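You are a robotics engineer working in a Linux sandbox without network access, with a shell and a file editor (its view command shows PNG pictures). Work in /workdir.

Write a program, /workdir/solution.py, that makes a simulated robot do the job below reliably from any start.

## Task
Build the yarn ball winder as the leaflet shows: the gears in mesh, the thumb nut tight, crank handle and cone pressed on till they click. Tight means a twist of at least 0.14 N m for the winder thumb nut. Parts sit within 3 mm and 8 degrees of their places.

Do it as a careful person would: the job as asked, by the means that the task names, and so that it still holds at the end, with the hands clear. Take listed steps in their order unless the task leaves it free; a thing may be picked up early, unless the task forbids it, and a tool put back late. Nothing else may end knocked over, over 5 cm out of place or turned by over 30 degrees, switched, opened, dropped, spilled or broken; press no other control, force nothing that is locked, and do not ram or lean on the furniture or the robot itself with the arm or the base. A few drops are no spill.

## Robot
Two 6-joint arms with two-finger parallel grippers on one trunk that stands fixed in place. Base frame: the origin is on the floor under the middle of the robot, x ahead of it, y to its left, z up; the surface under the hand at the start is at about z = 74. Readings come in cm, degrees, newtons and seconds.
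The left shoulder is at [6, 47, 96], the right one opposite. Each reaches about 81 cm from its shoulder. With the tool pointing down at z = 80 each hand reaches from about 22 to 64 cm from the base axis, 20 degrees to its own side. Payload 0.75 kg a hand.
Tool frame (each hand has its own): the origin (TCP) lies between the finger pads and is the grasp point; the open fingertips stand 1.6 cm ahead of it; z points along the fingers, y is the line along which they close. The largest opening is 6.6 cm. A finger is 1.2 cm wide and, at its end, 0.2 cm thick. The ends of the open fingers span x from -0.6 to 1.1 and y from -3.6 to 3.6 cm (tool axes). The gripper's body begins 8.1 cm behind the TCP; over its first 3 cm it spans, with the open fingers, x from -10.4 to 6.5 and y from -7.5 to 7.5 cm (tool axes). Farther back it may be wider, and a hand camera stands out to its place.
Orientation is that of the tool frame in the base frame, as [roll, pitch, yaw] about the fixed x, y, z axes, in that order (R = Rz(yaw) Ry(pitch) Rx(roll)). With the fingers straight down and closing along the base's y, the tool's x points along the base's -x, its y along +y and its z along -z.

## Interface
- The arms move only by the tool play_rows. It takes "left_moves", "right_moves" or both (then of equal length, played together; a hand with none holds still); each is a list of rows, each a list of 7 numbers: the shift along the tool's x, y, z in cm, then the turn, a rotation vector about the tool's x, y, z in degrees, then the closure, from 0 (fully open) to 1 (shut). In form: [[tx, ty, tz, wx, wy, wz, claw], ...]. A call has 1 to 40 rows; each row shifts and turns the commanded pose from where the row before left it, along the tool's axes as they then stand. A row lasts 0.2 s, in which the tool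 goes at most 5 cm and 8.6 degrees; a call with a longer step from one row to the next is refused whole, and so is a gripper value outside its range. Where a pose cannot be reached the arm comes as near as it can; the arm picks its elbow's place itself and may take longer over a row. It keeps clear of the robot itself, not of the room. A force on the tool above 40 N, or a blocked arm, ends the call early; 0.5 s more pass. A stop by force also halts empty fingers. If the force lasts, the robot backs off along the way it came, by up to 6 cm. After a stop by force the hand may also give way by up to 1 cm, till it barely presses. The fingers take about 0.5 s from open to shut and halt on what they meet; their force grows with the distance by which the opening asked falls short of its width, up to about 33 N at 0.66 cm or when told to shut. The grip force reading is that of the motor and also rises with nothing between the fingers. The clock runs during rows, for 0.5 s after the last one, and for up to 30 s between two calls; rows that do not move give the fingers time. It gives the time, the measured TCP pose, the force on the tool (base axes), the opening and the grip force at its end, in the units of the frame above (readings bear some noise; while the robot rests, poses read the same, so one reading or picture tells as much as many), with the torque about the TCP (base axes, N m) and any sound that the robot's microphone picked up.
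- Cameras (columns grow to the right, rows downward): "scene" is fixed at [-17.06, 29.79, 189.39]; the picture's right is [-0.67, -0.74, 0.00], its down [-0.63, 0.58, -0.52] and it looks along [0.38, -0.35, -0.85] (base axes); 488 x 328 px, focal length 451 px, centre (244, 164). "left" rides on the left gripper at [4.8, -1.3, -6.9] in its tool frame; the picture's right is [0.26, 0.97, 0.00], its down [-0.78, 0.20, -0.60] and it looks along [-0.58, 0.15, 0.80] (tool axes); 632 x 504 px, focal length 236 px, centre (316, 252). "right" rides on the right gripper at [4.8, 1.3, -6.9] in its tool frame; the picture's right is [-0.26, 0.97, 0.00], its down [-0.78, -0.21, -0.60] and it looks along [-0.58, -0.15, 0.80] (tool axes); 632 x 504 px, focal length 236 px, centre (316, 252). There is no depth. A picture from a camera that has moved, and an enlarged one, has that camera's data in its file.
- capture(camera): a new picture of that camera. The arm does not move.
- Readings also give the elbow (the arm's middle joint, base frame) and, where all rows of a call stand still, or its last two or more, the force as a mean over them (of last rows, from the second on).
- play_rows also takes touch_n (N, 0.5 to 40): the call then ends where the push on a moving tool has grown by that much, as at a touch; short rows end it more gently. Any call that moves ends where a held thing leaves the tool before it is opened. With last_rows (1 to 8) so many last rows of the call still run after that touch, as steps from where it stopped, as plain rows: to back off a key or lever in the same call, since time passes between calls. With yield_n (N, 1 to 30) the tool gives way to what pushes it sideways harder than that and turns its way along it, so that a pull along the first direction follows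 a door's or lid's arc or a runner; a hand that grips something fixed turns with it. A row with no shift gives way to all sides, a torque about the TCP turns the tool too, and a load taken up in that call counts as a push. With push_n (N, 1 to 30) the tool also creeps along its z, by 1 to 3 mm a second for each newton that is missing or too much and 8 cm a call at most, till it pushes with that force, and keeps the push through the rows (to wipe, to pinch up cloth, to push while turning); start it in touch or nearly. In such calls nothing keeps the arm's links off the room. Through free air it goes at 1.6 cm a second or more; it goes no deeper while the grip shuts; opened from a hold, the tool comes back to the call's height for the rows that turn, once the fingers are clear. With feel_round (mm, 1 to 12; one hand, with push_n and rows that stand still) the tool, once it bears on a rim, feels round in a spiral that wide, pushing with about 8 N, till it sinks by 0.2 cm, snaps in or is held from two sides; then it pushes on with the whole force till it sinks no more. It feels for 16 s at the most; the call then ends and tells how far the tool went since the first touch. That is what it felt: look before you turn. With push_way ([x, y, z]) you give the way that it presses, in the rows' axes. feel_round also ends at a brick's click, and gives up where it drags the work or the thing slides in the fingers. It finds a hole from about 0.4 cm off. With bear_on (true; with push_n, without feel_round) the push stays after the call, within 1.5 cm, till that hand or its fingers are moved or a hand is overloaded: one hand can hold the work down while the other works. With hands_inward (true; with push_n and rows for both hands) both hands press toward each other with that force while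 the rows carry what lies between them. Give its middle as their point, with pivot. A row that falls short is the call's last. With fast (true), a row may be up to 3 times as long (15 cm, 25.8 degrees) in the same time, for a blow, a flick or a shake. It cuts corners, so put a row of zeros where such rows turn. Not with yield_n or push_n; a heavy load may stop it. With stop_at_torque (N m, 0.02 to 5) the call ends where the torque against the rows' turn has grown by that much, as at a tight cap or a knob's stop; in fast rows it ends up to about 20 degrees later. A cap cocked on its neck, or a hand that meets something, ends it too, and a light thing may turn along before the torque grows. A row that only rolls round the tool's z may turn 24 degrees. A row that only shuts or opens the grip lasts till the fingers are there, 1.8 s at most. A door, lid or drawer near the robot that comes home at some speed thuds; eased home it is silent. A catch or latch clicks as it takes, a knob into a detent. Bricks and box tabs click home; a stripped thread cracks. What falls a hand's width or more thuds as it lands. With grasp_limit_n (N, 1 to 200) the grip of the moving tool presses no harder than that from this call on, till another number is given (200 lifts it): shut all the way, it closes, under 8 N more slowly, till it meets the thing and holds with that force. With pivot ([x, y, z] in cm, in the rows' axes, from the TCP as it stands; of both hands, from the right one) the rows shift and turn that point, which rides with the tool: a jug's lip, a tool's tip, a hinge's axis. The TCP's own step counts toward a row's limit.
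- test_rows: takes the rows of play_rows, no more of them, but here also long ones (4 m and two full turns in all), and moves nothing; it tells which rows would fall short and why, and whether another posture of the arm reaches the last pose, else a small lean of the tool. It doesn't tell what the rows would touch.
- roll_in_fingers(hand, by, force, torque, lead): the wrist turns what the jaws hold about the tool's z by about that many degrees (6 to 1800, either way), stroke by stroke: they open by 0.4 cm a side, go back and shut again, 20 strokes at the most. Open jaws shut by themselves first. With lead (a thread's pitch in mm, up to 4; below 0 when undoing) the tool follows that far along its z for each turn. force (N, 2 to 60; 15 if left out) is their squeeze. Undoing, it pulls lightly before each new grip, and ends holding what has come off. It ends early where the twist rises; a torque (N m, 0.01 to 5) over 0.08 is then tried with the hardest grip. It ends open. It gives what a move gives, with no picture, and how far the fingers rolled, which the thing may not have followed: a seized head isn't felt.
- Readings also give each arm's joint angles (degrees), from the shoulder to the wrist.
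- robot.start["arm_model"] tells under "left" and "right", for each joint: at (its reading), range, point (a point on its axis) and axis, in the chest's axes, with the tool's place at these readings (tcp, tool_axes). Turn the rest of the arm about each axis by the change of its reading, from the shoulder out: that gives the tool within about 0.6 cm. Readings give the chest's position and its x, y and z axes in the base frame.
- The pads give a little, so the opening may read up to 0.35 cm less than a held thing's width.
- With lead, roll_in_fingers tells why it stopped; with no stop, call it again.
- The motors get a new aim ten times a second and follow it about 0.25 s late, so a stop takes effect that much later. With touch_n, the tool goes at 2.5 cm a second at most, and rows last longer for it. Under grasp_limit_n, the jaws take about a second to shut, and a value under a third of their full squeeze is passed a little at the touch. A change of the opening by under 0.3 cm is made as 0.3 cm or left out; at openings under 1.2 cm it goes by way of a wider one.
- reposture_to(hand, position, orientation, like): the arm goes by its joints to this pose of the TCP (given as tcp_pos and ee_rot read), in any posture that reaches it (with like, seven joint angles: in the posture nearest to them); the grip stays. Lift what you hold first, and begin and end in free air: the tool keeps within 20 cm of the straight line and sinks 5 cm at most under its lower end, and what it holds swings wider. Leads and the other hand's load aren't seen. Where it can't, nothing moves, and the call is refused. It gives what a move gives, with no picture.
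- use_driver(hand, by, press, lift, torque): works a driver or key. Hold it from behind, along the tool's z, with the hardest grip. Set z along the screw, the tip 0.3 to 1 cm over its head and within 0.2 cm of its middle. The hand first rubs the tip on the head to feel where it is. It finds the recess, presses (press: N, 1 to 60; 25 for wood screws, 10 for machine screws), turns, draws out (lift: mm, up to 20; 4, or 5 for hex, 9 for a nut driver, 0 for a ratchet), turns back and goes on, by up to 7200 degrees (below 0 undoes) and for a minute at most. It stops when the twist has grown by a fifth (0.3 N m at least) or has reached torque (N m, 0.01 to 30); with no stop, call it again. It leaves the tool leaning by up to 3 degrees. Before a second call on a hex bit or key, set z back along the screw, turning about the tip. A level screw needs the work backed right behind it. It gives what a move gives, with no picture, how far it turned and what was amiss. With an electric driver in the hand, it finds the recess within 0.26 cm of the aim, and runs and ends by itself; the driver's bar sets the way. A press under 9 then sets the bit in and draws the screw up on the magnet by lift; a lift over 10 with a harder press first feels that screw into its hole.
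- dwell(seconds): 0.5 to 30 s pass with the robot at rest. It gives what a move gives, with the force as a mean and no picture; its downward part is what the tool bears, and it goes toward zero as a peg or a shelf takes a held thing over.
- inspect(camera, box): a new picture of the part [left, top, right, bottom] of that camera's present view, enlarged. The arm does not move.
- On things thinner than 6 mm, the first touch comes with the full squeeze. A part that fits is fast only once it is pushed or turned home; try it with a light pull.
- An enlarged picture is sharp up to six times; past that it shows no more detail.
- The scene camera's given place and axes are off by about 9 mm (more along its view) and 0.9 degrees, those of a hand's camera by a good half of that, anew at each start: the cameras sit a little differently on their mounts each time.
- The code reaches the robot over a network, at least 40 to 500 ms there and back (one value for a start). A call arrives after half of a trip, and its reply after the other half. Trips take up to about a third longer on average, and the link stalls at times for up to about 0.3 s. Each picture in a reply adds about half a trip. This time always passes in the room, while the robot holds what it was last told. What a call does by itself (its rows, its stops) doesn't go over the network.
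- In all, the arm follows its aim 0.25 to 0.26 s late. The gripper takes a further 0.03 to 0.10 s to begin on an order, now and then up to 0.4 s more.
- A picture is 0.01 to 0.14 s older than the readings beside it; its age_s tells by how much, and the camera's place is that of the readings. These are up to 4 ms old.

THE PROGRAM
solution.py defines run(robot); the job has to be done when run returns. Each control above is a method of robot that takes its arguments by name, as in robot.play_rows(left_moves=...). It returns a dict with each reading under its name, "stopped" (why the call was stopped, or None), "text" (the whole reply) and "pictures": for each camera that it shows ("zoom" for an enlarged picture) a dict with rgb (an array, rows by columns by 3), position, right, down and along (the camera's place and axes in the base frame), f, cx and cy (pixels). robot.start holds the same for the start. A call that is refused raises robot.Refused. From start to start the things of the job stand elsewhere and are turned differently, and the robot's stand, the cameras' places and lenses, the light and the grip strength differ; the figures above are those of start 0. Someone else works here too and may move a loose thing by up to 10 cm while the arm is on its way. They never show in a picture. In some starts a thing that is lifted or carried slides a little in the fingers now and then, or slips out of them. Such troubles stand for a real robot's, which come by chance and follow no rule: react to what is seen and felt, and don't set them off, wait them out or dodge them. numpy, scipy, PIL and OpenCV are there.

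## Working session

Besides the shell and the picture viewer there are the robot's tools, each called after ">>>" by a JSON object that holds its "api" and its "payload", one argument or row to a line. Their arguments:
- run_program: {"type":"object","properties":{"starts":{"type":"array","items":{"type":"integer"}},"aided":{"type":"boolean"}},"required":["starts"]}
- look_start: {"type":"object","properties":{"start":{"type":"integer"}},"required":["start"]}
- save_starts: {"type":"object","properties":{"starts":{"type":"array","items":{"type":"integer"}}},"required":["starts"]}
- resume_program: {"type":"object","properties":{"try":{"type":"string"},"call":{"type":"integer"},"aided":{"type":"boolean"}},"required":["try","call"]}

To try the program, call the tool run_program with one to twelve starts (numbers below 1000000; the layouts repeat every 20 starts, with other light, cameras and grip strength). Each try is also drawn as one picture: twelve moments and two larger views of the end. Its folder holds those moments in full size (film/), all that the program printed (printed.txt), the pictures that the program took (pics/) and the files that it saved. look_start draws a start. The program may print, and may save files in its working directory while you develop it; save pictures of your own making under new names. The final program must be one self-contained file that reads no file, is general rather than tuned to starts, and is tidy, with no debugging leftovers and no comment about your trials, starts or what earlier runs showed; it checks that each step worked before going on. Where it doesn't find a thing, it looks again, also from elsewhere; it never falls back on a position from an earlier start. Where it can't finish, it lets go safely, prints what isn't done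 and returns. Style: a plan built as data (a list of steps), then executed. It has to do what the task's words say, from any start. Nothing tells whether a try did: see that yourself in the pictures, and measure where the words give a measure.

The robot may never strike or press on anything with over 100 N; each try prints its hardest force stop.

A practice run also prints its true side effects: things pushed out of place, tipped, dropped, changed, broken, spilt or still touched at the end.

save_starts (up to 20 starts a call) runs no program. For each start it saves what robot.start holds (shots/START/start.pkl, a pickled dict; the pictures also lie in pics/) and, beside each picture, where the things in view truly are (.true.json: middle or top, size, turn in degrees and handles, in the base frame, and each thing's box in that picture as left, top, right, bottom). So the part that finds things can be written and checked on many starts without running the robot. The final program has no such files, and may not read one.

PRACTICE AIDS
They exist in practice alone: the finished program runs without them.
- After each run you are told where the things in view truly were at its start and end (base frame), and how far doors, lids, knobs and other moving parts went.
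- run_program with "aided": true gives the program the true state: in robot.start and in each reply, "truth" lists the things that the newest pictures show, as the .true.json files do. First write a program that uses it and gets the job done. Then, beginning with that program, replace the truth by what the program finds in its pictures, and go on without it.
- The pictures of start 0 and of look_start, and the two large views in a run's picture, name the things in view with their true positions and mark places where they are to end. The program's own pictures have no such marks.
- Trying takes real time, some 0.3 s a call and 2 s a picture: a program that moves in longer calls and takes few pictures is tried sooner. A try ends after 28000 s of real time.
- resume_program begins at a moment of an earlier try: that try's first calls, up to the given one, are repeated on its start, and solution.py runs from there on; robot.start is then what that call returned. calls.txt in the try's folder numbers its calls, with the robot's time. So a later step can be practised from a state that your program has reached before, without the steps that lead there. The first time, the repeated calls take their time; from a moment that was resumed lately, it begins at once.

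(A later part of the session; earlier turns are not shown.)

View /workdir/v/m.png

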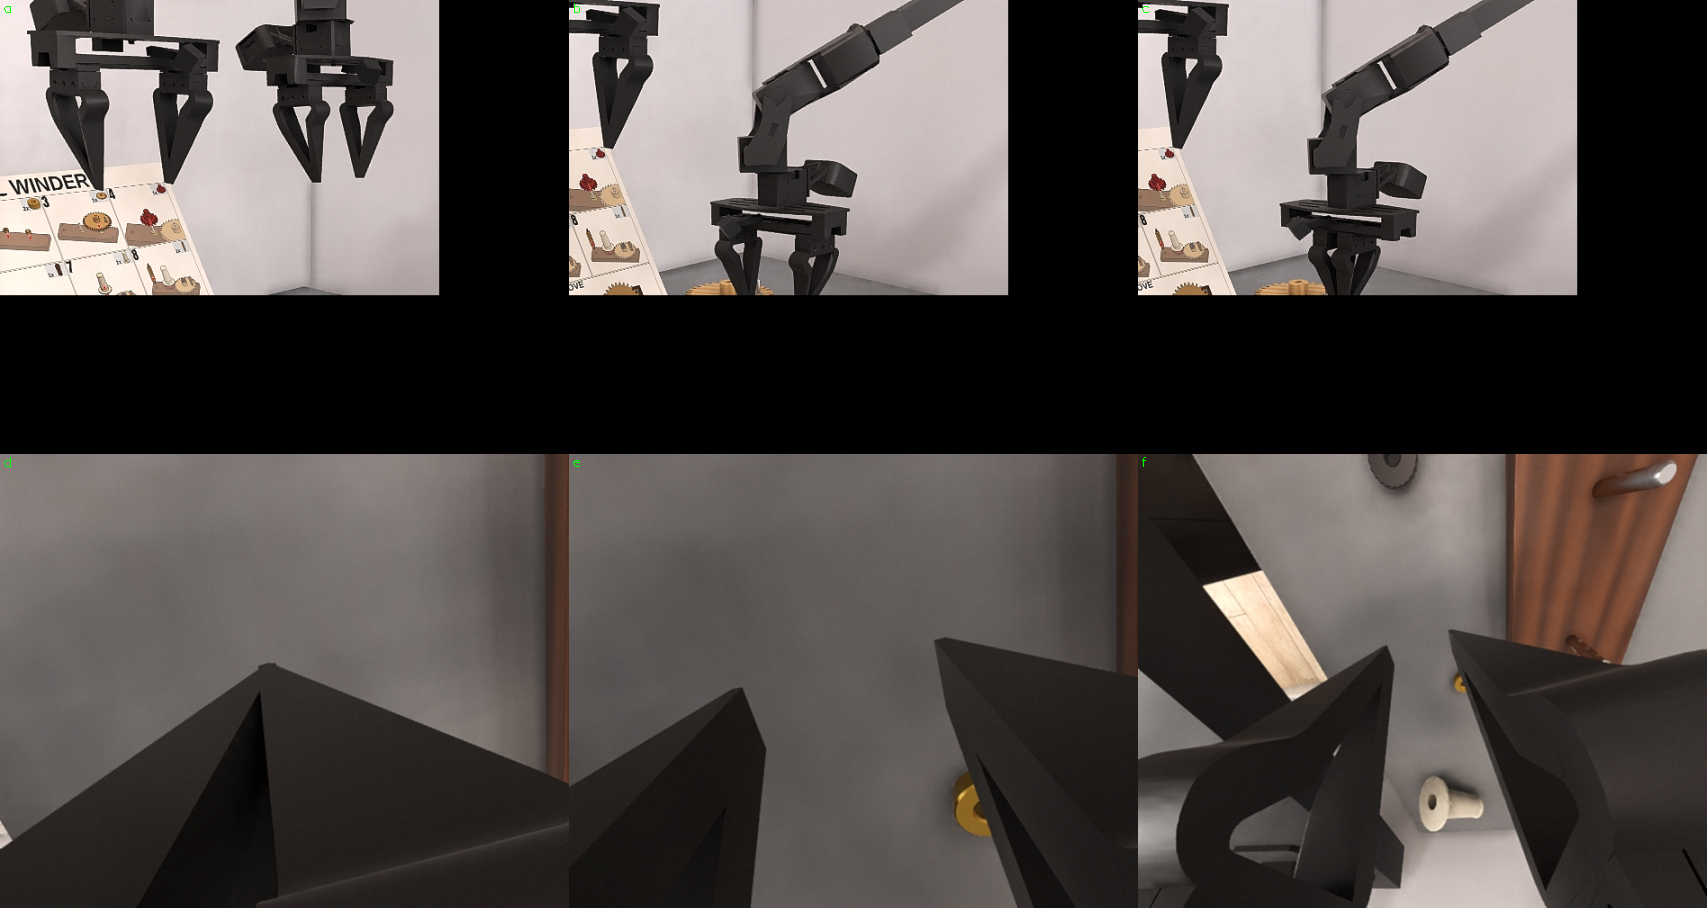

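```bash
cd /workdir; mkdir -p src; cat > src/kin.py <<'E'
import numpy as np, time, pickle
import cv2
from scipy.spatial.transform import Rotation as Ro
D=np.pi/180
def rx(a): c,s=np.cos(a),np.sin(a); return np.array([[1,0,0],[0,c,-s],[0,s,c]])
def ry(a): c,s=np.cos(a),np.sin(a); return np.array([[c,0,s],[0,1,0],[-s,0,c]])
def rz(a): c,s=np.cos(a),np.sin(a); return np.array([[c,-s,0],[s,c,0],[0,0,1]])
def T(R=np.eye(3),p=(0,0,0)):
    M=np.eye(4); M[:3,:3]=R; M[:3,3]=p; return M
def inv(M): return T(M[:3,:3].T,-M[:3,:3].T@M[:3,3])
def rv(R): return Ro.from_matrix(R).as_rotvec()
def rm(v): return cv2.Rodrigues(np.asarray(v,float))[0]
def wrap(a): return (a+np.pi)%(2*np.pi)-np.pi
L1,L2,L3,BEND=30.585,30.0,19.98,11.227*D
LO=np.array([-175,-104,2,-175,-105,-175])*D; HI=np.array([175,70,178,175,126,175])*D
SH={'left':np.array([6,47,96.]),'right':np.array([6,-47,96.])}
SG={'left':np.array([-1,1,1,-1,1,-1.]),'right':np.ones(6)}
def fk(h,q):
    A=rz(q[0]); e=SH[h]+L1*(A@ry(q[1]+BEND))[:,2]; F=A@ry(q[1]+q[2]); w=e+L2*F[:,2]
    R=F@rz(q[3])@ry(q[4])@rz(q[5]); return T(R,w+L3*R[:,2])
def ik(h,M,near=None):
    w=M[:3,3]-L3*M[:3,2]-SH[h]; az=np.arctan2(w[1],w[0]); d=np.linalg.norm(w)
    if d>=L1+L2: return None
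    a=np.arctan2(np.hypot(w[0],w[1]),w[2])-np.arccos((L1**2+d*d-L2**2)/(2*L1*d))-BEND
    b=np.arccos((d*d-L1**2-L2**2)/(2*L1*L2))+BEND
    W=(rz(az)@ry(a+b)).T@M[:3,:3]
    p=np.arccos(np.clip(W[2,2],-1,1)); r=np.arctan2(W[1,2],W[0,2]); t=np.arctan2(W[2,1],-W[2,0])
    qs=[np.array([az,a,b,r,p,t]),np.array([az,a,b,wrap(r+np.pi),-p,wrap(t+np.pi)])]
    if near is None: return qs[0]
    return min(qs,key=lambda q:np.abs(q-near)[3:].sum())
def ok(q,m=0): return q is not None and (q>LO+m).all() and (q<HI-m).all()
def readpose(r,h): return T(Ro.from_euler('xyz',r[h+'_ee_rot'],degrees=True).as_matrix(),r[h+'_tcp_pos'])
def readq(r,h): return np.delete(np.array(r[h+'_joint angles']),2)*D*SG[h]
def campose(p): return T(np.array([p['right'],p['down'],p['along']]).T,p['position'])
def rows_of(poses,claw):
    out=[]
    for A,B in zip(poses,poses[1:]):
        d=inv(A)@B; out.append([*map(float,d[:3,3]),*map(float,rv(d[:3,:3])/D),float(claw)])
    return out
class Bot:
    def __init__(s,robot):
        s.rb=robot; s.r=dict(robot.start); s.claw={h:0. for h in SH}
        s.cmd={h:readpose(s.r,h) for h in SH}; s.qc={h:ik(h,s.cmd[h],readq(s.r,h)) for h in SH}; s.log=[]
    def play(s,paths,**kw):
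        rows={h:rows_of([s.cmd[h]]+p,s.claw[h]) for h,p in paths.items()}
        n=max(map(len,rows.values()))
        for h in rows: rows[h]+=[[0]*6+[float(s.claw[h])]]*(n-len(rows[h]))
        for i in range(0,n,40):
            s.r=s.rb.play_rows(**{h+'_moves':rows[h][i:i+40] for h in rows},**kw)
            if s.r['stopped']: print('STOP',s.r['stopped']); break
        for h,p in paths.items():
            s.cmd[h]=p[-1]; s.qc[h]=ik(h,p[-1],s.qc[h])
        return s.r
    def jpath(s,h,q,q0=None):
        q0=s.qc[h] if q0 is None else q0
        for n in range(1,200):
            P=[fk(h,q0+(q-q0)*k/n) for k in range(n+1)]
            R=np.array(rows_of(P,0))
            if np.linalg.norm(R[:,:3],axis=1).max()<4 and np.linalg.norm(R[:,3:6],axis=1).max()<8.3: return P[1:]
    def goq(s,**qs): return s.play({h:s.jpath(h,q) for h,q in qs.items()})
    def go(s,**Ms): return s.goq(**{h:ik(h,M,s.qc[h]) for h,M in Ms.items()})
    def snap(s,cam,box=None,tag=''):
        r=s.rb.capture(camera=cam) if box is None else s.rb.inspect(camera=cam,box=[float(b) for b in box])
        p=dict(r['pictures'][cam if box is None else 'zoom']); p['cam']=cam; p['tag']=tag
        p['read']={k:v for k,v in s.r.items() if k not in('pictures','text','arm_model')}; p['truth']=r.get('truth')
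        p['qc']={h:s.qc[h] for h in SH}
        s.log.append(p); return p
    def save(s):
        pickle.dump([{**p,'rgb':cv2.imencode('.png',p['rgb'])[1]} if 'rgb' in p else p for p in s.log],open('log.pkl','wb'))
def tool(p,yaw=0,tilt=0,roll=0):
    return T(rz(yaw*D)@ry(np.pi-tilt*D)@rz(roll*D),p)
E
cat > src/e1.py <<'E'
def run(robot):
    b=Bot(robot)
    b.claw={'left':1,'right':1}
    b.go(left=tool([24,22,108],-30,0),right=tool([24,-40,108],0,0))
    b.snap('scene'); b.snap('left'); b.snap('right')
    b.go(left=tool([38,24,108],-20,10),right=tool([42,-40,108],0,10))
    b.snap('left'); b.snap('right')
    b.go(left=tool([30,30,108],-20,0),right=tool([26,-12,108],20,0))
    b.snap('right')
    b.go(right=tool([43,-14,108],20,10))
    b.snap('right')
    for h in SH: print(h,readq(b.r,h)/D,b.qc[h]/D,fk(h,readq(b.r,h))[:3,3],b.r[h+'_tcp_pos'])
    b.save()
E
cat src/kin.py src/e1.py > solution.py; cat > dv.py <<'E'
import pickle,cv2,numpy as np,glob,sys
np.set_printoptions(precision=3,suppress=True,linewidth=170)
def load(run):
    L=pickle.load(open(glob.glob(f'/workdir/runs/{run}*/log.pkl')[0],'rb'))
    for p in L:
        if 'rgb' in p: p['rgb']=cv2.imdecode(p['rgb'],1)
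    return L
def mont(ims,cols,scale=1,out='/workdir/v/m.png',tags=None):
    h=max(i.shape[0] for i in ims); w=max(i.shape[1] for i in ims); pad=[]
    for k,i in enumerate(ims):
        if i.ndim==2: i=np.dstack([i]*3)
        p=np.zeros((h,w,3),np.uint8); p[:i.shape[0],:i.shape[1]]=i
        p=cv2.resize(p,None,fx=scale,fy=scale,interpolation=cv2.INTER_CUBIC if scale>1 else cv2.INTER_AREA)
        cv2.putText(p,str(tags[k] if tags else k),(3,14),0,0.5,(0,255,0),1); pad.append(p)
    while len(pad)%cols: pad.append(np.zeros_like(pad[0]))
    cv2.imwrite(out,np.vstack([np.hstack(pad[r:r+cols]) for r in range(0,len(pad),cols)])[...,::-1])
E
```

```text
(no output)
```

>>> {"api": "run_program", "payload": {
  "starts": [2,5],
  "aided": true
}}

```text
start 2: the program ran to its end; ended at 9 s after 11 calls; force stops 0; side effects: none; picture: runs/005_start2/film.png
truly, at the start (base frame, cm): brass spacer middle [46.3, -21.6, 74.5], turned 99.0 degrees; brass spacer middle [27.9, -49.5, 74.5], turned -143.0 degrees; large gear middle [56.0, -39.2, 75.7], turned 60.0 degrees; small gear middle [29.9, 15.0, 76.0], turned 74.0 degrees; yarn guide middle [44.8, 7.9, 80.0], turned -89.0 degrees; winder thumb nut middle [28.1, -30.6, 74.6], turned -113.0 degrees; winding cone middle [39.6, -46.0, 76.6], turned 99.0 degrees; parts holder middle [44.9, 4.9, 75.6], turned -89.0 degrees; safety pin box middle [42.5, 24.0, 74.8], turned -97.0 degrees; leaflet middle [64.8, -4.6, 87.3], turned -76.0 degrees; teal mailer right inner wall middle [32.8, 32.7, 74.1], turned to 0.0 degrees (shut 90.0, open 0.0); teal mailer right wall top middle [32.8, 36.4, 74.1], turned to 0.0 degrees (shut 90.0, open 0.0); teal mailer right outer wall middle [32.8, 40.2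, 74.1], turned to 0.0 degrees (shut 90.0, open 0.0); teal mailer right back ear middle [42.5, 41.1, 74.1], turned to 0.0 degrees (shut 90.0, open 0.0); teal mailer right front ear middle [23.1, 41.1, 74.1], turned to -0.0 degrees (shut 90.0, open 0.0)
truly, at the end (base frame, cm): brass spacer middle [46.3, -21.6, 74.5], turned 99.0 degrees; brass spacer middle [27.9, -49.5, 74.5], turned -143.0 degrees; large gear middle [56.0, -39.2, 75.7], turned 60.0 degrees; small gear middle [29.9, 15.0, 76.0], turned 74.0 degrees; yarn guide middle [44.8, 7.9, 80.0], turned -89.0 degrees; winder thumb nut middle [28.1, -30.6, 74.6], turned -113.0 degrees; winding cone middle [39.6, -46.0, 76.6], turned 99.0 degrees; teal mailer right inner wall middle [32.8, 32.7, 74.1], turned to 0.0 degrees (shut 90.0, open 0.0); teal mailer right wall top middle [32.8, 36.4, 74.1], turned to 0.0 degrees (shut 90.0, open 0.0); leaflet middle [64.8, -4.6, 87.3], turned -76.0 degrees; teal mailer right outer wall middle [32.8, 40.2, 74.1], turned to 0.0 degrees (shut 90.0, open 0.0); safety pin box middle [42.5, 24.0, 74.8], turned -97.0 degrees; teal mailer right back ear middle [42.5, 41.1, 74.1], turned to 0.0 degrees (shut 90.0, open 0.0); parts holder middle [44.9, 4.9, 75.6], turned -89.0 degrees; teal mailer middle [32.8, 54.0, 74.1], turned -90.0 degrees; teal mailer right lid wing middle [52.4, 42.2, 74.1], turned to 0.0 degrees (shut 90.0, open 0.0)
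truly, parts that move: teal mailer right inner wall turns from 90 (shut) to 0 (open) degrees: 0 at the start, 0 to 0 on the way, 0 at the end; teal mailer right wall top turns from 90 (shut) to 0 (open) degrees: 0 at the start, 0 to 0 on the way, 0 at the end; teal mailer right outer wall turns from 90 (shut) to 0 (open) degrees: 0 at the start, 0 to 0 on the way, 0 at the end; teal mailer right back ear turns from 90 (shut) to 0 (open) degrees: 0 at the start, 0 to 0 on the way, 0 at the end; teal mailer right front ear turns from 90 (shut) to 0 (open) degrees: -0 at the start, -0 to -0 on the way, -0 at the end; teal mailer right lid wing turns from 90 (shut) to 0 (open) degrees: 0 at the start, 0 to 0 on the way, 0 at the end; teal mailer back wall turns from 90 (shut) to 0 (open) degrees: -0 at the start, -0 to -0 on the way, -0 at the end
left [-35.2 -12.2  99.6  -0.2  92.3 -15.2] [-3.53112134e+01 -1.22694347e+01  9.95945418e+01  2.06308216e-15
  9.26748930e+01 -1.53112134e+01] [ 30.11002055  29.9069703  107.96187493] [30.14, 29.92, 107.94]
right [43.3 22.3 55.8 -4.  93.4 22.9] [43.31675806 22.62385473 55.30084571 -3.94614329 92.87062115 22.80166907] [ 42.75439445 -14.27610799 107.96956914] [42.78, -14.29, 107.96]

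start 5: the program ran to its end; ended at 12 s after 11 calls; force stops 0; side effects: none; picture: runs/005_start5/film.png
truly, at the start (base frame, cm): brass spacer middle [60.8, 8.7, 74.5], turned -8.0 degrees; brass spacer middle [44.7, -12.2, 74.5], turned 142.0 degrees; large gear middle [55.4, -37.4, 75.7], turned -36.0 degrees; small gear middle [68.0, -9.3, 76.0], turned 18.0 degrees; yarn guide middle [48.7, 13.2, 80.0], turned -80.0 degrees; winder thumb nut middle [40.3, 0.3, 74.6], turned 43.0 degrees; crank handle middle [44.3, -16.5, 74.9], turned 150.0 degrees; winding cone middle [37.9, -29.6, 76.6], turned -128.0 degrees; parts holder middle [49.3, 10.3, 75.6], turned -80.0 degrees; safety pin box middle [57.5, 29.0, 74.8], turned -97.0 degrees; teal mailer right inner wall middle [47.8, 37.7, 74.1], turned to 0.0 degrees (shut 90.0, open 0.0)
truly, at the end (base frame, cm): brass spacer middle [60.8, 8.7, 74.5], turned -8.0 degrees; brass spacer middle [44.7, -12.2, 74.5], turned 142.0 degrees; large gear middle [55.4, -37.4, 75.7], turned -36.0 degrees; small gear middle [68.0, -9.3, 76.0], turned 18.0 degrees; yarn guide middle [48.7, 13.2, 80.0], turned -80.0 degrees; winder thumb nut middle [40.3, 0.3, 74.6], turned 43.0 degrees; crank handle middle [44.3, -16.5, 74.9], turned 150.0 degrees; winding cone middle [37.9, -29.6, 76.6], turned -128.0 degrees; teal mailer right front ear middle [38.1, 46.1, 74.1], turned to -0.0 degrees (shut 90.0, open 0.0); teal mailer right inner wall middle [47.8, 37.7, 74.1], turned to 0.0 degrees (shut 90.0, open 0.0); teal mailer right wall top middle [47.8, 41.4, 74.1], turned to 0.0 degrees (shut 90.0, open 0.0); teal mailer right outer wall middle [47.8, 45.2, 74.1], turned to 0.0 degrees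 (shut 90.0, open 0.0); parts holder middle [49.3, 10.3, 75.6], turned -80.0 degrees; safety pin box middle [57.5, 29.0, 74.8], turned -97.0 degrees
truly, parts that move: teal mailer right inner wall turns from 90 (shut) to 0 (open) degrees: 0 at the start, 0 to 0 on the way, 0 at the end; teal mailer right front ear turns from 90 (shut) to 0 (open) degrees: -0 at the start, -0 to -0 on the way, -0 at the end; teal mailer right wall top turns from 90 (shut) to 0 (open) degrees: 0 at the start, 0 to 0 on the way, 0 at the end; teal mailer right outer wall turns from 90 (shut) to 0 (open) degrees: 0 at the start, 0 to 0 on the way, 0 at the end
left [-35.2 -12.2  99.7  -0.3  92.1 -15.5] [-3.53112134e+01 -1.22694347e+01  9.95945418e+01  2.06308216e-15
  9.26748930e+01 -1.53112134e+01] [ 30.12032071  29.85704695 107.90993186] [30.11, 29.84, 107.89]
right [43.1 22.4 55.5 -3.8 93.2 22.9] [43.31675806 22.62385473 55.30084571 -3.94614329 92.87062115 22.80166907] [ 42.93897419 -14.24379608 108.05891993] [42.96, -14.24, 108.0]
```

```bash
cd /workdir; ls runs; python3 -c "
from dv import *
L=load('005_start2')+load('00*_start5')
mont([p['rgb'] for p in L if p['cam']!='scene'],3,0.8)
"
```

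```text
002_start1
003_start19
004_start19
005_start2
005_start5
```

View /workdir/v/m.png

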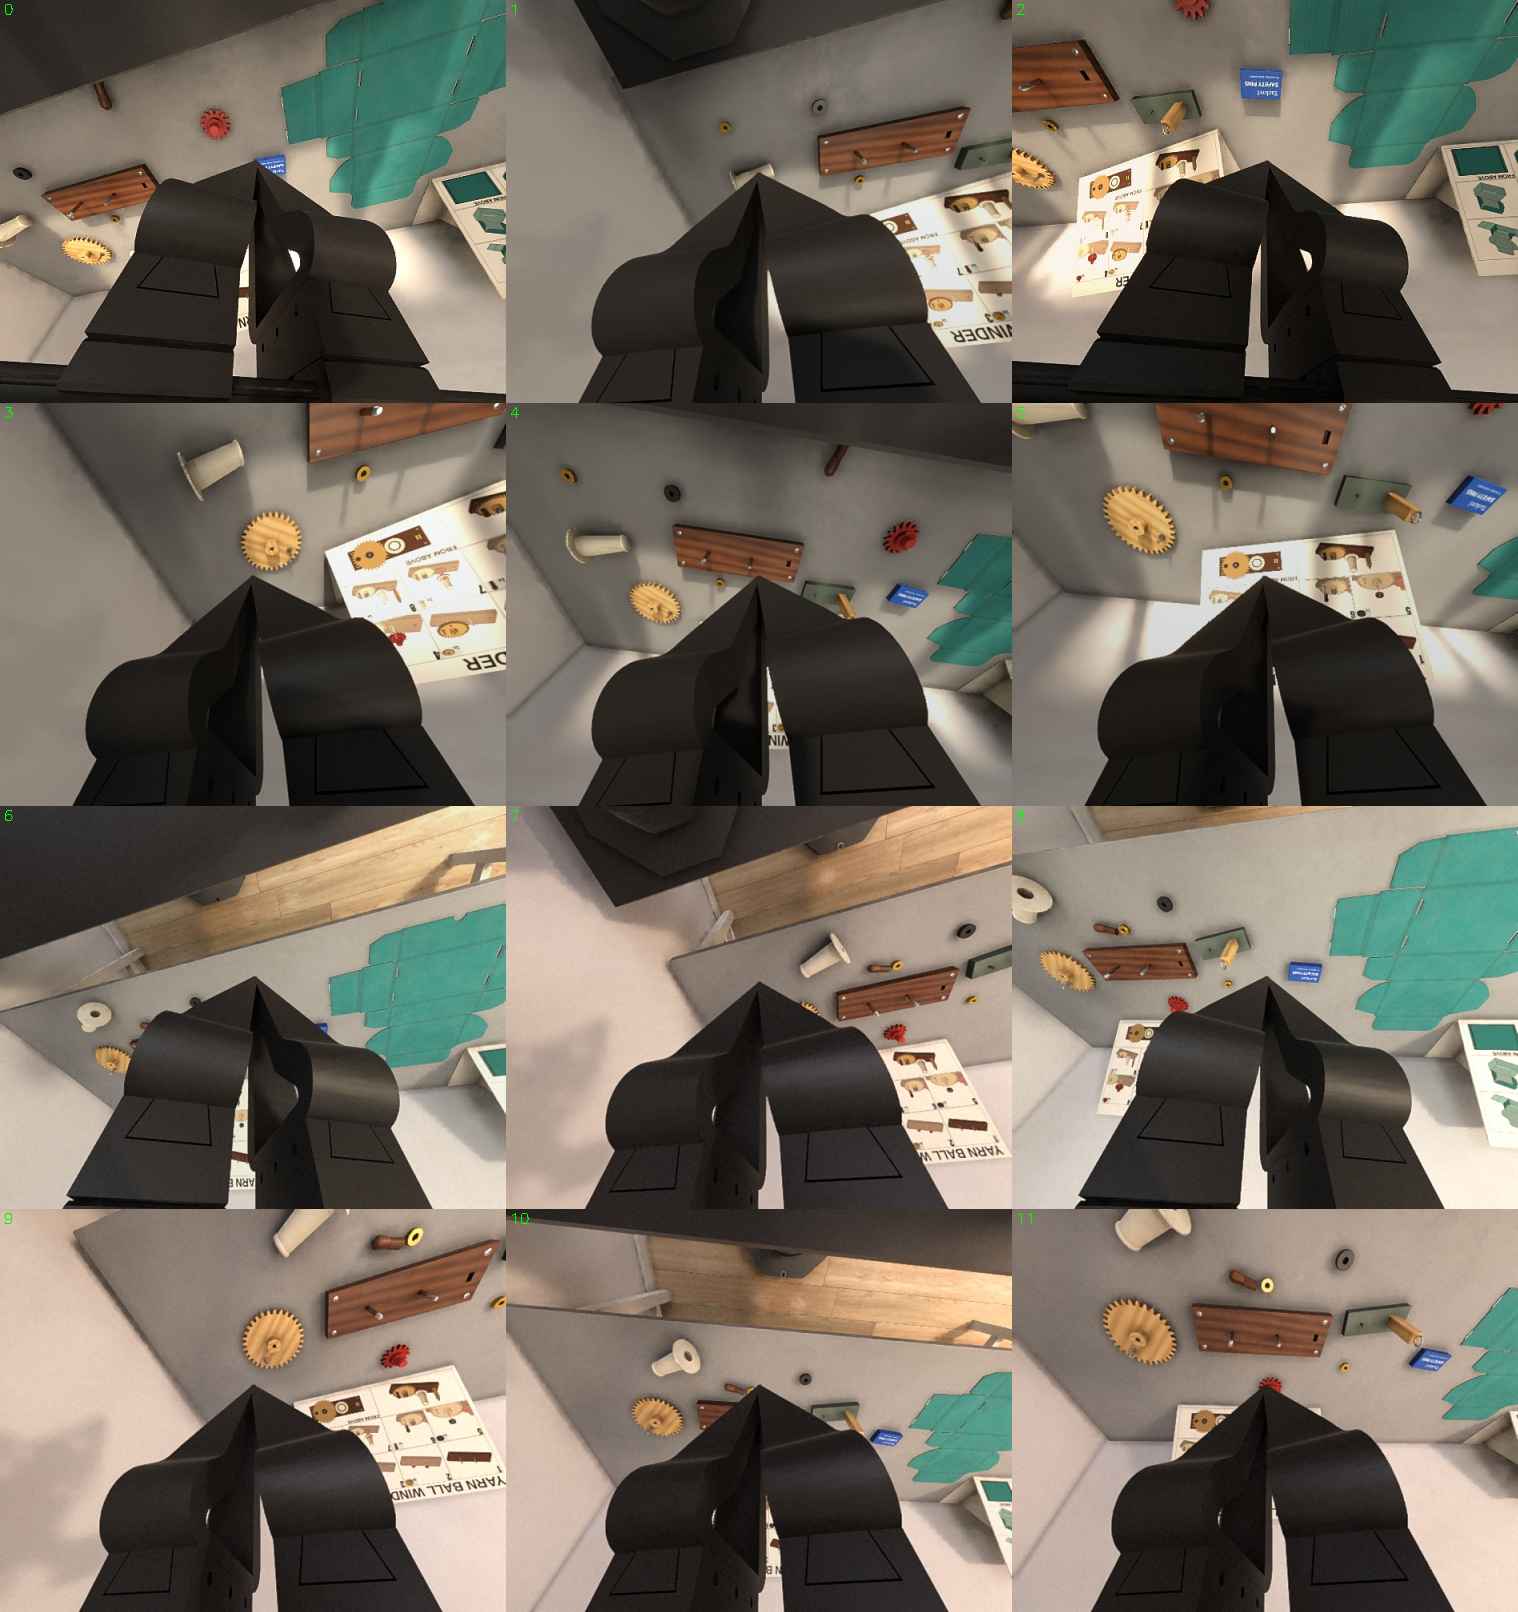

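```bash
cd /workdir; cat >> src/kin.py <<'E'
def proj(p,X):
    c=(np.atleast_2d(X)-p['position'])@campose(p)[:3,:3]
    return c[:,:2]/c[:,2:]*p['f']+[p['cx'],p['cy']]
def viewpose(b,h,X,dist,yaw,tilt,row=120):
    Tc=inv(readpose(b.rb.start,h))@campose(b.rb.start['pictures'][h])
    M=tool([0,0,0],yaw,tilt); C=M@Tc; d=np.array([0,(row-252)/235.7,1]); d=C[:3,:3]@d/np.linalg.norm(d)
    M[:3,3]=np.array(X)-d*dist-C[:3,3]; return M
def zbox(u,z): return [u[0]-316/z,u[1]-252/z,u[0]+316/z,u[1]+252/z]
def truth(r,name): return [t for t in r['truth'] if t['name']==name]
E
cat > src/e2.py <<'E'
def run(robot):
    b=Bot(robot); st=robot.start
    b.go(left=tool([25,25,108],-30,0),right=tool([35,-25,105],0,0))
    X=np.array([46,-14,76.])
    rng=np.random.default_rng(0)
    for k in range(26):
        for _ in range(200):
            yaw=rng.uniform(-70,130) if k%4 else rng.uniform(-170,170); tilt=rng.uniform(-25,45)
            M=viewpose(b,'right',X,rng.uniform(17,30),yaw,tilt,rng.uniform(100,150)); M=M@T(rx(rng.uniform(-15,15)*D))
            q=ik('right',M,b.qc['right'])
            if ok(q,8*D) and M[2,3]>88 and M[0,3]<54 and q[4]>20*D and q[2]>25*D: break
        b.go(right=M); b.play({'right':[M]*2}); b.snap('right',tag='base')
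    for name,z in (('brass spacer',4),('winder thumb nut',3.5),('small gear',2.2),('crank handle',2.5),('large gear',1.5),('winding cone',1.5)):
        X=np.array(truth(st,name)[0]['centre'])
        for yaw,tilt in((30,0),(60,35),(-20,25)):
            M=viewpose(b,'right',X,17 if z>2 else 20,yaw,tilt)
            if not ok(ik('right',M,b.qc['right'])) or M[2,3]<83: print('skip',name,yaw,M[2,3]); continue
            up=M.copy(); up[2,3]=max(92,M[2,3]); cur=b.cmd['right'].copy(); cur[2,3]=max(92,cur[2,3])
            b.go(right=cur); b.go(right=up); b.go(right=M)
            p=b.snap('right',tag=name); b.snap('right',zbox(proj(p,X)[0],z),tag=name)
    b.go(right=tool([35,-30,100],0,0))
    X=np.array(truth(st,'yarn guide')[0]['centre'])
    for yaw,tilt in((-30,30),(-70,45),(0,45)):
        b.go(left=viewpose(b,'left',X,22,yaw,tilt)); p=b.snap('left',tag='guide'); b.snap('left',zbox(proj(p,X)[0],2),tag='guide')
    b.save()
E
cat src/kin.py src/e2.py > solution.py; python3 -c "
import json
print([t['name'] for t in json.load(open('shots/13/pics/000_scene.true.json'))['things']])"
```

```text
['brass spacer', 'brass spacer', 'large gear', 'small gear', 'yarn guide', 'winder thumb nut', 'crank handle', 'winding cone', 'leaflet', 'parts holder']
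```

>>> {"api": "run_program", "payload": {
  "starts": [13],
  "aided": true
}}

```text
start 13: the program crashed; ended at 147 s after 114 calls; force stops 0; side effects: none; picture: runs/006_start13/film.png
truly, at the start (base frame, cm): brass spacer middle [35.4, -11.2, 74.5], turned -107.0 degrees; brass spacer middle [37.6, -32.2, 74.5], turned -132.0 degrees; large gear middle [49.3, -37.3, 75.7], turned -15.0 degrees; small gear middle [32.4, 0.2, 76.0], turned 87.0 degrees; yarn guide middle [56.9, 13.3, 80.0], turned -108.0 degrees; winder thumb nut middle [34.9, -16.9, 74.6], turned 22.0 degrees; crank handle middle [57.8, -24.6, 74.9], turned -36.0 degrees; winding cone middle [33.3, -42.6, 76.6], turned -90.0 degrees; leaflet middle [77.7, -19.0, 87.3], turned -84.0 degrees; parts holder middle [56.0, 10.4, 75.6], turned -108.0 degrees
truly, at the end (base frame, cm): brass spacer middle [35.4, -11.2, 74.5], turned -107.0 degrees; brass spacer middle [37.6, -32.2, 74.5], turned -132.0 degrees; large gear middle [49.3, -37.3, 75.7], turned -15.0 degrees; small gear middle [32.4, 0.2, 76.0], turned 87.0 degrees; yarn guide middle [56.9, 13.3, 80.0], turned -108.0 degrees; winder thumb nut middle [34.9, -16.9, 74.6], turned 22.0 degrees; crank handle middle [57.8, -24.6, 74.9], turned -36.0 degrees; parts holder middle [56.0, 10.4, 75.6], turned -108.0 degrees; safety pin box middle [52.5, 29.0, 74.8], turned -97.0 degrees; teal mailer right inner wall middle [42.8, 37.7, 74.1], turned to 0.0 degrees (shut 90.0, open 0.0); teal mailer right front ear middle [33.1, 46.1, 74.1], turned to -0.0 degrees (shut 90.0, open 0.0); teal mailer right wall top middle [42.8, 41.4, 74.1], turned to 0.0 degrees (shut 90.0, open 0.0); teal mailer right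 outer wall middle [42.8, 45.2, 74.1], turned to 0.0 degrees (shut 90.0, open 0.0)
truly, parts that move: teal mailer right inner wall turns from 90 (shut) to 0 (open) degrees: 0 at the start, 0 to 0 on the way, 0 at the end; teal mailer right front ear turns from 90 (shut) to 0 (open) degrees: -0 at the start, -0 to -0 on the way, -0 at the end; teal mailer right wall top turns from 90 (shut) to 0 (open) degrees: 0 at the start, 0 to 0 on the way, 0 at the end; teal mailer right outer wall turns from 90 (shut) to 0 (open) degrees: 0 at the start, 0 to 0 on the way, 0 at the end
Traceback (most recent call last):
  File "solution.py", line 100, in run
    p=b.snap('right',tag=name); b.snap('right',zbox(proj(p,X)[0],z),tag=name)
                                ~~~~~~^^^^^^^^^^^^^^^^^^^^^^^^^^^^^^^^^^^^^^^
  File "solution.py", line 63, in snap
    r=s.rb.capture(camera=cam) if box is None else s.rb.inspect(camera=cam,box=[float(b) for b in box])
                                                   ~~~~~~~~~~~~^^^^^^^^^^^^^^^^^^^^^^^^^^^^^^^^^^^^^^^^
Refused: -7.8859715293869215 is not a number from 0 to 504
```

```bash
cd /workdir; python3 -c "
from dv import *
L=load('006')
mont([p['rgb'] for p in L if p['tag']=='base'][:12],4,0.6)
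mont([p['rgb'] for p in L if p['tag']!='base' and p['f']>240],4,0.7,'v/m2.png',[i for i,p in enumerate(L) if p['tag']!='base' and p['f']>240])
"
```

```text
Traceback (most recent call last):
  File "<string>", line 3, in <module>
    L=load('006')
  File "/workdir/dv.py", line 4, in load
    L=pickle.load(open(glob.glob(f'/workdir/runs/{run}*/log.pkl')[0],'rb'))
                       ~~~~~~~~~~~~~~~~~~~~~~~~~~~~~~~~~~~~~~~~~~^^^
IndexError: list index out of range
```

```bash
cd /workdir; python3 - <<'E'
s=open('src/kin.py').read()
s=s.replace("def zbox(u,z): return [u[0]-316/z,u[1]-252/z,u[0]+316/z,u[1]+252/z]","def zbox(u,z):\n    w=np.array([316,252])/z; u=np.clip(u,w+.01,[632,504]-w-.01); return [*(u-w),*(u+w)]")
s+='''
def run(robot):
    b=Bot(robot)
    try: main(b,robot)
    finally: b.save()
'''
open('src/kin.py','w').write(s)
s=open('src/e2.py').read().replace("def run(robot):\n    b=Bot(robot); st","def main(b,robot):\n    st").replace("    b.save()\n","")
open('src/e2.py','w').write(s)
E
cat src/kin.py src/e2.py > solution.py
```

```text
(no output)
```

>>> {"api": "run_program", "payload": {
  "starts": [13],
  "aided": true
}}

```text
start 13: the program crashed; ended at 158 s after 125 calls; force stops 0; side effects: none; picture: runs/007_start13/film.png
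truly, at the start (base frame, cm): brass spacer middle [35.4, -11.2, 74.5], turned -107.0 degrees; brass spacer middle [37.6, -32.2, 74.5], turned -132.0 degrees; large gear middle [49.3, -37.3, 75.7], turned -15.0 degrees; small gear middle [32.4, 0.2, 76.0], turned 87.0 degrees; yarn guide middle [56.9, 13.3, 80.0], turned -108.0 degrees; winder thumb nut middle [34.9, -16.9, 74.6], turned 22.0 degrees; crank handle middle [57.8, -24.6, 74.9], turned -36.0 degrees; winding cone middle [33.3, -42.6, 76.6], turned -90.0 degrees; leaflet middle [77.7, -19.0, 87.3], turned -84.0 degrees; parts holder middle [56.0, 10.4, 75.6], turned -108.0 degrees
truly, at the end (base frame, cm): brass spacer middle [35.4, -11.2, 74.5], turned -107.0 degrees; brass spacer middle [37.6, -32.2, 74.5], turned -132.0 degrees; large gear middle [49.3, -37.3, 75.7], turned -15.0 degrees; small gear middle [32.4, 0.2, 76.0], turned 87.0 degrees; yarn guide middle [56.9, 13.3, 80.0], turned -108.0 degrees; winder thumb nut middle [34.9, -16.9, 74.6], turned 22.0 degrees; crank handle middle [57.8, -24.6, 74.9], turned -36.0 degrees; winding cone middle [33.3, -42.6, 76.6], turned -90.0 degrees; parts holder middle [56.0, 10.4, 75.6], turned -108.0 degrees; teal mailer right inner wall middle [42.8, 37.7, 74.1], turned to 0.0 degrees (shut 90.0, open 0.0); teal mailer right front ear middle [33.1, 46.1, 74.1], turned to -0.0 degrees (shut 90.0, open 0.0); teal mailer right wall top middle [42.8, 41.4, 74.1], turned to 0.0 degrees (shut 90.0, open 0.0); teal mailer right outer wall middle [42.8, 45.2, 74.1], turned to 0.0 degrees (shut 90.0, open 0.0)
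truly, parts that move: teal mailer right inner wall turns from 90 (shut) to 0 (open) degrees: 0 at the start, 0 to 0 on the way, 0 at the end; teal mailer right front ear turns from 90 (shut) to 0 (open) degrees: -0 at the start, -0 to -0 on the way, -0 at the end; teal mailer right wall top turns from 90 (shut) to 0 (open) degrees: 0 at the start, 0 to 0 on the way, 0 at the end; teal mailer right outer wall turns from 90 (shut) to 0 (open) degrees: 0 at the start, 0 to 0 on the way, 0 at the end
Traceback (most recent call last):
  File "solution.py", line 85, in run
    try: main(b,robot)
         ~~~~^^^^^^^^^
  File "solution.py", line 105, in main
    b.go(right=cur); b.go(right=up); b.go(right=M)
                     ~~~~^^^^^^^^^^
  File "solution.py", line 61, in go
    def go(s,**Ms): return s.goq(**{h:ik(h,M,s.qc[h]) for h,M in Ms.items()})
                           ~~~~~^^^^^^^^^^^^^^^^^^^^^^^^^^^^^^^^^^^^^^^^^^^^^
  File "solution.py", line 60, in goq
    def goq(s,**qs): return s.play({h:s.jpath(h,q) for h,q in qs.items()})
                                      ~~~~~~~^^^^^
  File "solution.py", line 57, in jpath
    P=[fk(h,q0+(q-q0)*k/n) for k in range(n+1)]
                ~^~~
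TypeError: unsupported operand type(s) for -: 'NoneType' and 'float'
```

```bash
cd /workdir; python3 -c "
from dv import *
L=load('007')
mont([p['rgb'] for p in L if p['tag']=='base'][:12],4,0.6)
mont([p['rgb'] for p in L if p['tag']!='base' and p['f']>240],4,0.7,'v/m2.png',[i for i,p in enumerate(L) if p['tag']!='base' and p['f']>240])
"
```

```text
(no output)
```

View /workdir/v/m2.png

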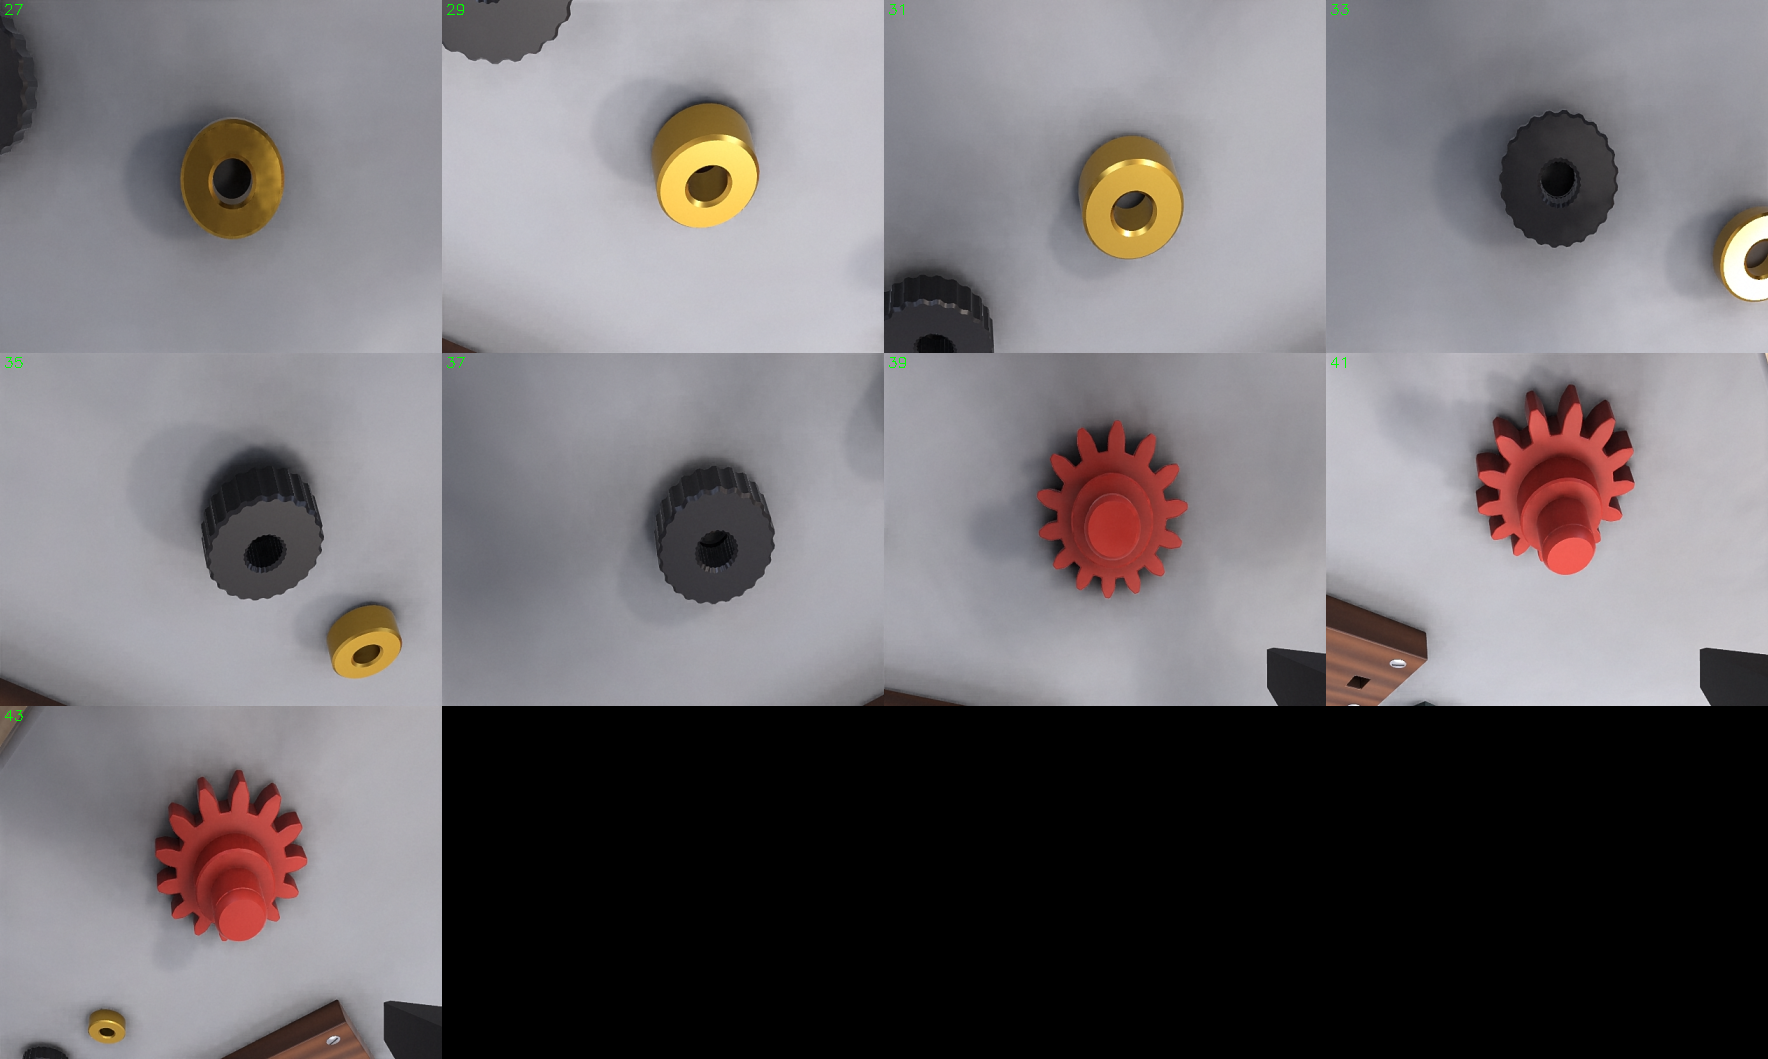

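```bash
cd /workdir; cat > src/e3.py <<'E'
def main(b,robot):
    st=robot.start
    b.go(left=tool([25,25,108],-30,0),right=tool([35,-25,105],0,0))
    for name,z in (('crank handle',2.5),('large gear',1.6),('winding cone',1.7)):
        X=np.array(truth(st,name)[0]['centre'])
        for yaw,tilt in((30,10),(60,35),(-20,25),(0,55),(90,40),(-70,40)):
            M=viewpose(b,'right',X,17 if z>2 else 22,yaw,tilt,130)
            up=M.copy(); up[2,3]=max(92,M[2,3]); cur=b.cmd['right'].copy(); cur[2,3]=max(92,cur[2,3])
            if not ok(ik('right',M,b.qc['right'])) or not ok(ik('right',up,b.qc['right'])) or M[2,3]<83 or (M@[0,0,-15,1])[0]<24: print('skip',name,yaw,M[2,3]); continue
            b.go(right=cur); b.go(right=up); b.go(right=M)
            p=b.snap('right',tag=name); b.snap('right',zbox(proj(p,X)[0],z),tag=name)
    cur=b.cmd['right'].copy(); cur[2,3]=max(95,cur[2,3]); b.go(right=cur)
    b.go(right=tool([38,-8,98],0,0))
    X=np.array(truth(st,'yarn guide')[0]['centre'])
    for yaw,tilt in((-30,30),(-70,45),(0,45)):
        b.go(left=viewpose(b,'left',X,22,yaw,tilt)); p=b.snap('left',tag='guide'); b.snap('left',zbox(proj(p,X)[0],2),tag='guide')
    b.go(left=viewpose(b,'left',[38,-8,103],26,-60,60,140))
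    for roll in (0,30,75,120):
        b.go(right=tool([38,-8,98],30,0,roll)); b.snap('left',tag='hand'); b.snap('left',zbox([316,130],2),tag='hand')
    for c in (0,0.3,0.5,0.7,1):
        b.claw={'left':c,'right':c}; b.play({h:[b.cmd[h]] for h in SH})
        for h in SH: b.snap(h,tag='finger'); b.snap(h,zbox([316,230],2.5),tag='finger')
E
cat src/kin.py src/e3.py > solution.py
```

```text
(no output)
```

>>> {"api": "run_program", "payload": {
  "starts": [13],
  "aided": true
}}

```text
start 13: the program ran to its end; ended at 112 s after 120 calls; force stops 0; side effects: none; picture: runs/008_start13/film.png
truly, at the start (base frame, cm): brass spacer middle [35.4, -11.2, 74.5], turned -107.0 degrees; brass spacer middle [37.6, -32.2, 74.5], turned -132.0 degrees; large gear middle [49.3, -37.3, 75.7], turned -15.0 degrees; small gear middle [32.4, 0.2, 76.0], turned 87.0 degrees; yarn guide middle [56.9, 13.3, 80.0], turned -108.0 degrees; winder thumb nut middle [34.9, -16.9, 74.6], turned 22.0 degrees; crank handle middle [57.8, -24.6, 74.9], turned -36.0 degrees; winding cone middle [33.3, -42.6, 76.6], turned -90.0 degrees; leaflet middle [77.7, -19.0, 87.3], turned -84.0 degrees; parts holder middle [56.0, 10.4, 75.6], turned -108.0 degrees
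truly, at the end (base frame, cm): brass spacer middle [35.4, -11.2, 74.5], turned -107.0 degrees; brass spacer middle [37.6, -32.2, 74.5], turned -132.0 degrees; large gear middle [49.3, -37.3, 75.7], turned -15.0 degrees; small gear middle [32.4, 0.2, 76.0], turned 87.0 degrees; yarn guide middle [56.9, 13.3, 80.0], turned -108.0 degrees; winder thumb nut middle [34.9, -16.9, 74.6], turned 22.0 degrees; crank handle middle [57.8, -24.6, 74.9], turned -36.0 degrees; winding cone middle [33.3, -42.6, 76.6], turned -90.0 degrees; parts holder middle [56.0, 10.4, 75.6], turned -108.0 degrees; leaflet middle [77.7, -19.0, 87.3], turned -84.0 degrees
truly, parts that move: teal mailer right inner wall turns from 90 (shut) to 0 (open) degrees: 0 at the start, 0 to 0 on the way, 0 at the end; teal mailer right front ear turns from 90 (shut) to 0 (open) degrees: -0 at the start, -0 to -0 on the way, -0 at the end; teal mailer right wall top turns from 90 (shut) to 0 (open) degrees: 0 at the start, 0 to 0 on the way, 0 at the end; teal mailer right outer wall turns from 90 (shut) to 0 (open) degrees: 0 at the start, 0 to 0 on the way, 0 at the end; teal mailer right back ear turns from 90 (shut) to 0 (open) degrees: 0 at the start, 0 to 0 on the way, 0 at the end; teal mailer right lid wing turns from 90 (shut) to 0 (open) degrees: 0 at the start, 0 to 0 on the way, 0 at the end
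skip crank handle 0 82.34346213556712
skip crank handle -70 83.83140016225111
skip winding cone -20 90.55254301983534
skip winding cone 0 86.2338033859684
STOP stopped in row 4 (right hand): the arm was blocked; the commanded pose is now the measured one
STOP stopped in row 1 (right hand): the arm was blocked; the commanded pose is now the measured one
```

```bash
cd /workdir; python3 -c "
from dv import *
L=load('008')
I=[i for i,p in enumerate(L) if p['tag'] not in('hand','finger') and p['f']>240]
mont([L[i]['rgb'] for i in I],5,0.58,'v/m2.png',I)
I=[i for i,p in enumerate(L) if p['tag'] in('hand',)]
mont([L[i]['rgb'] for i in I],4,0.7,'v/m.png',I)
"
```

```text
(no output)
```

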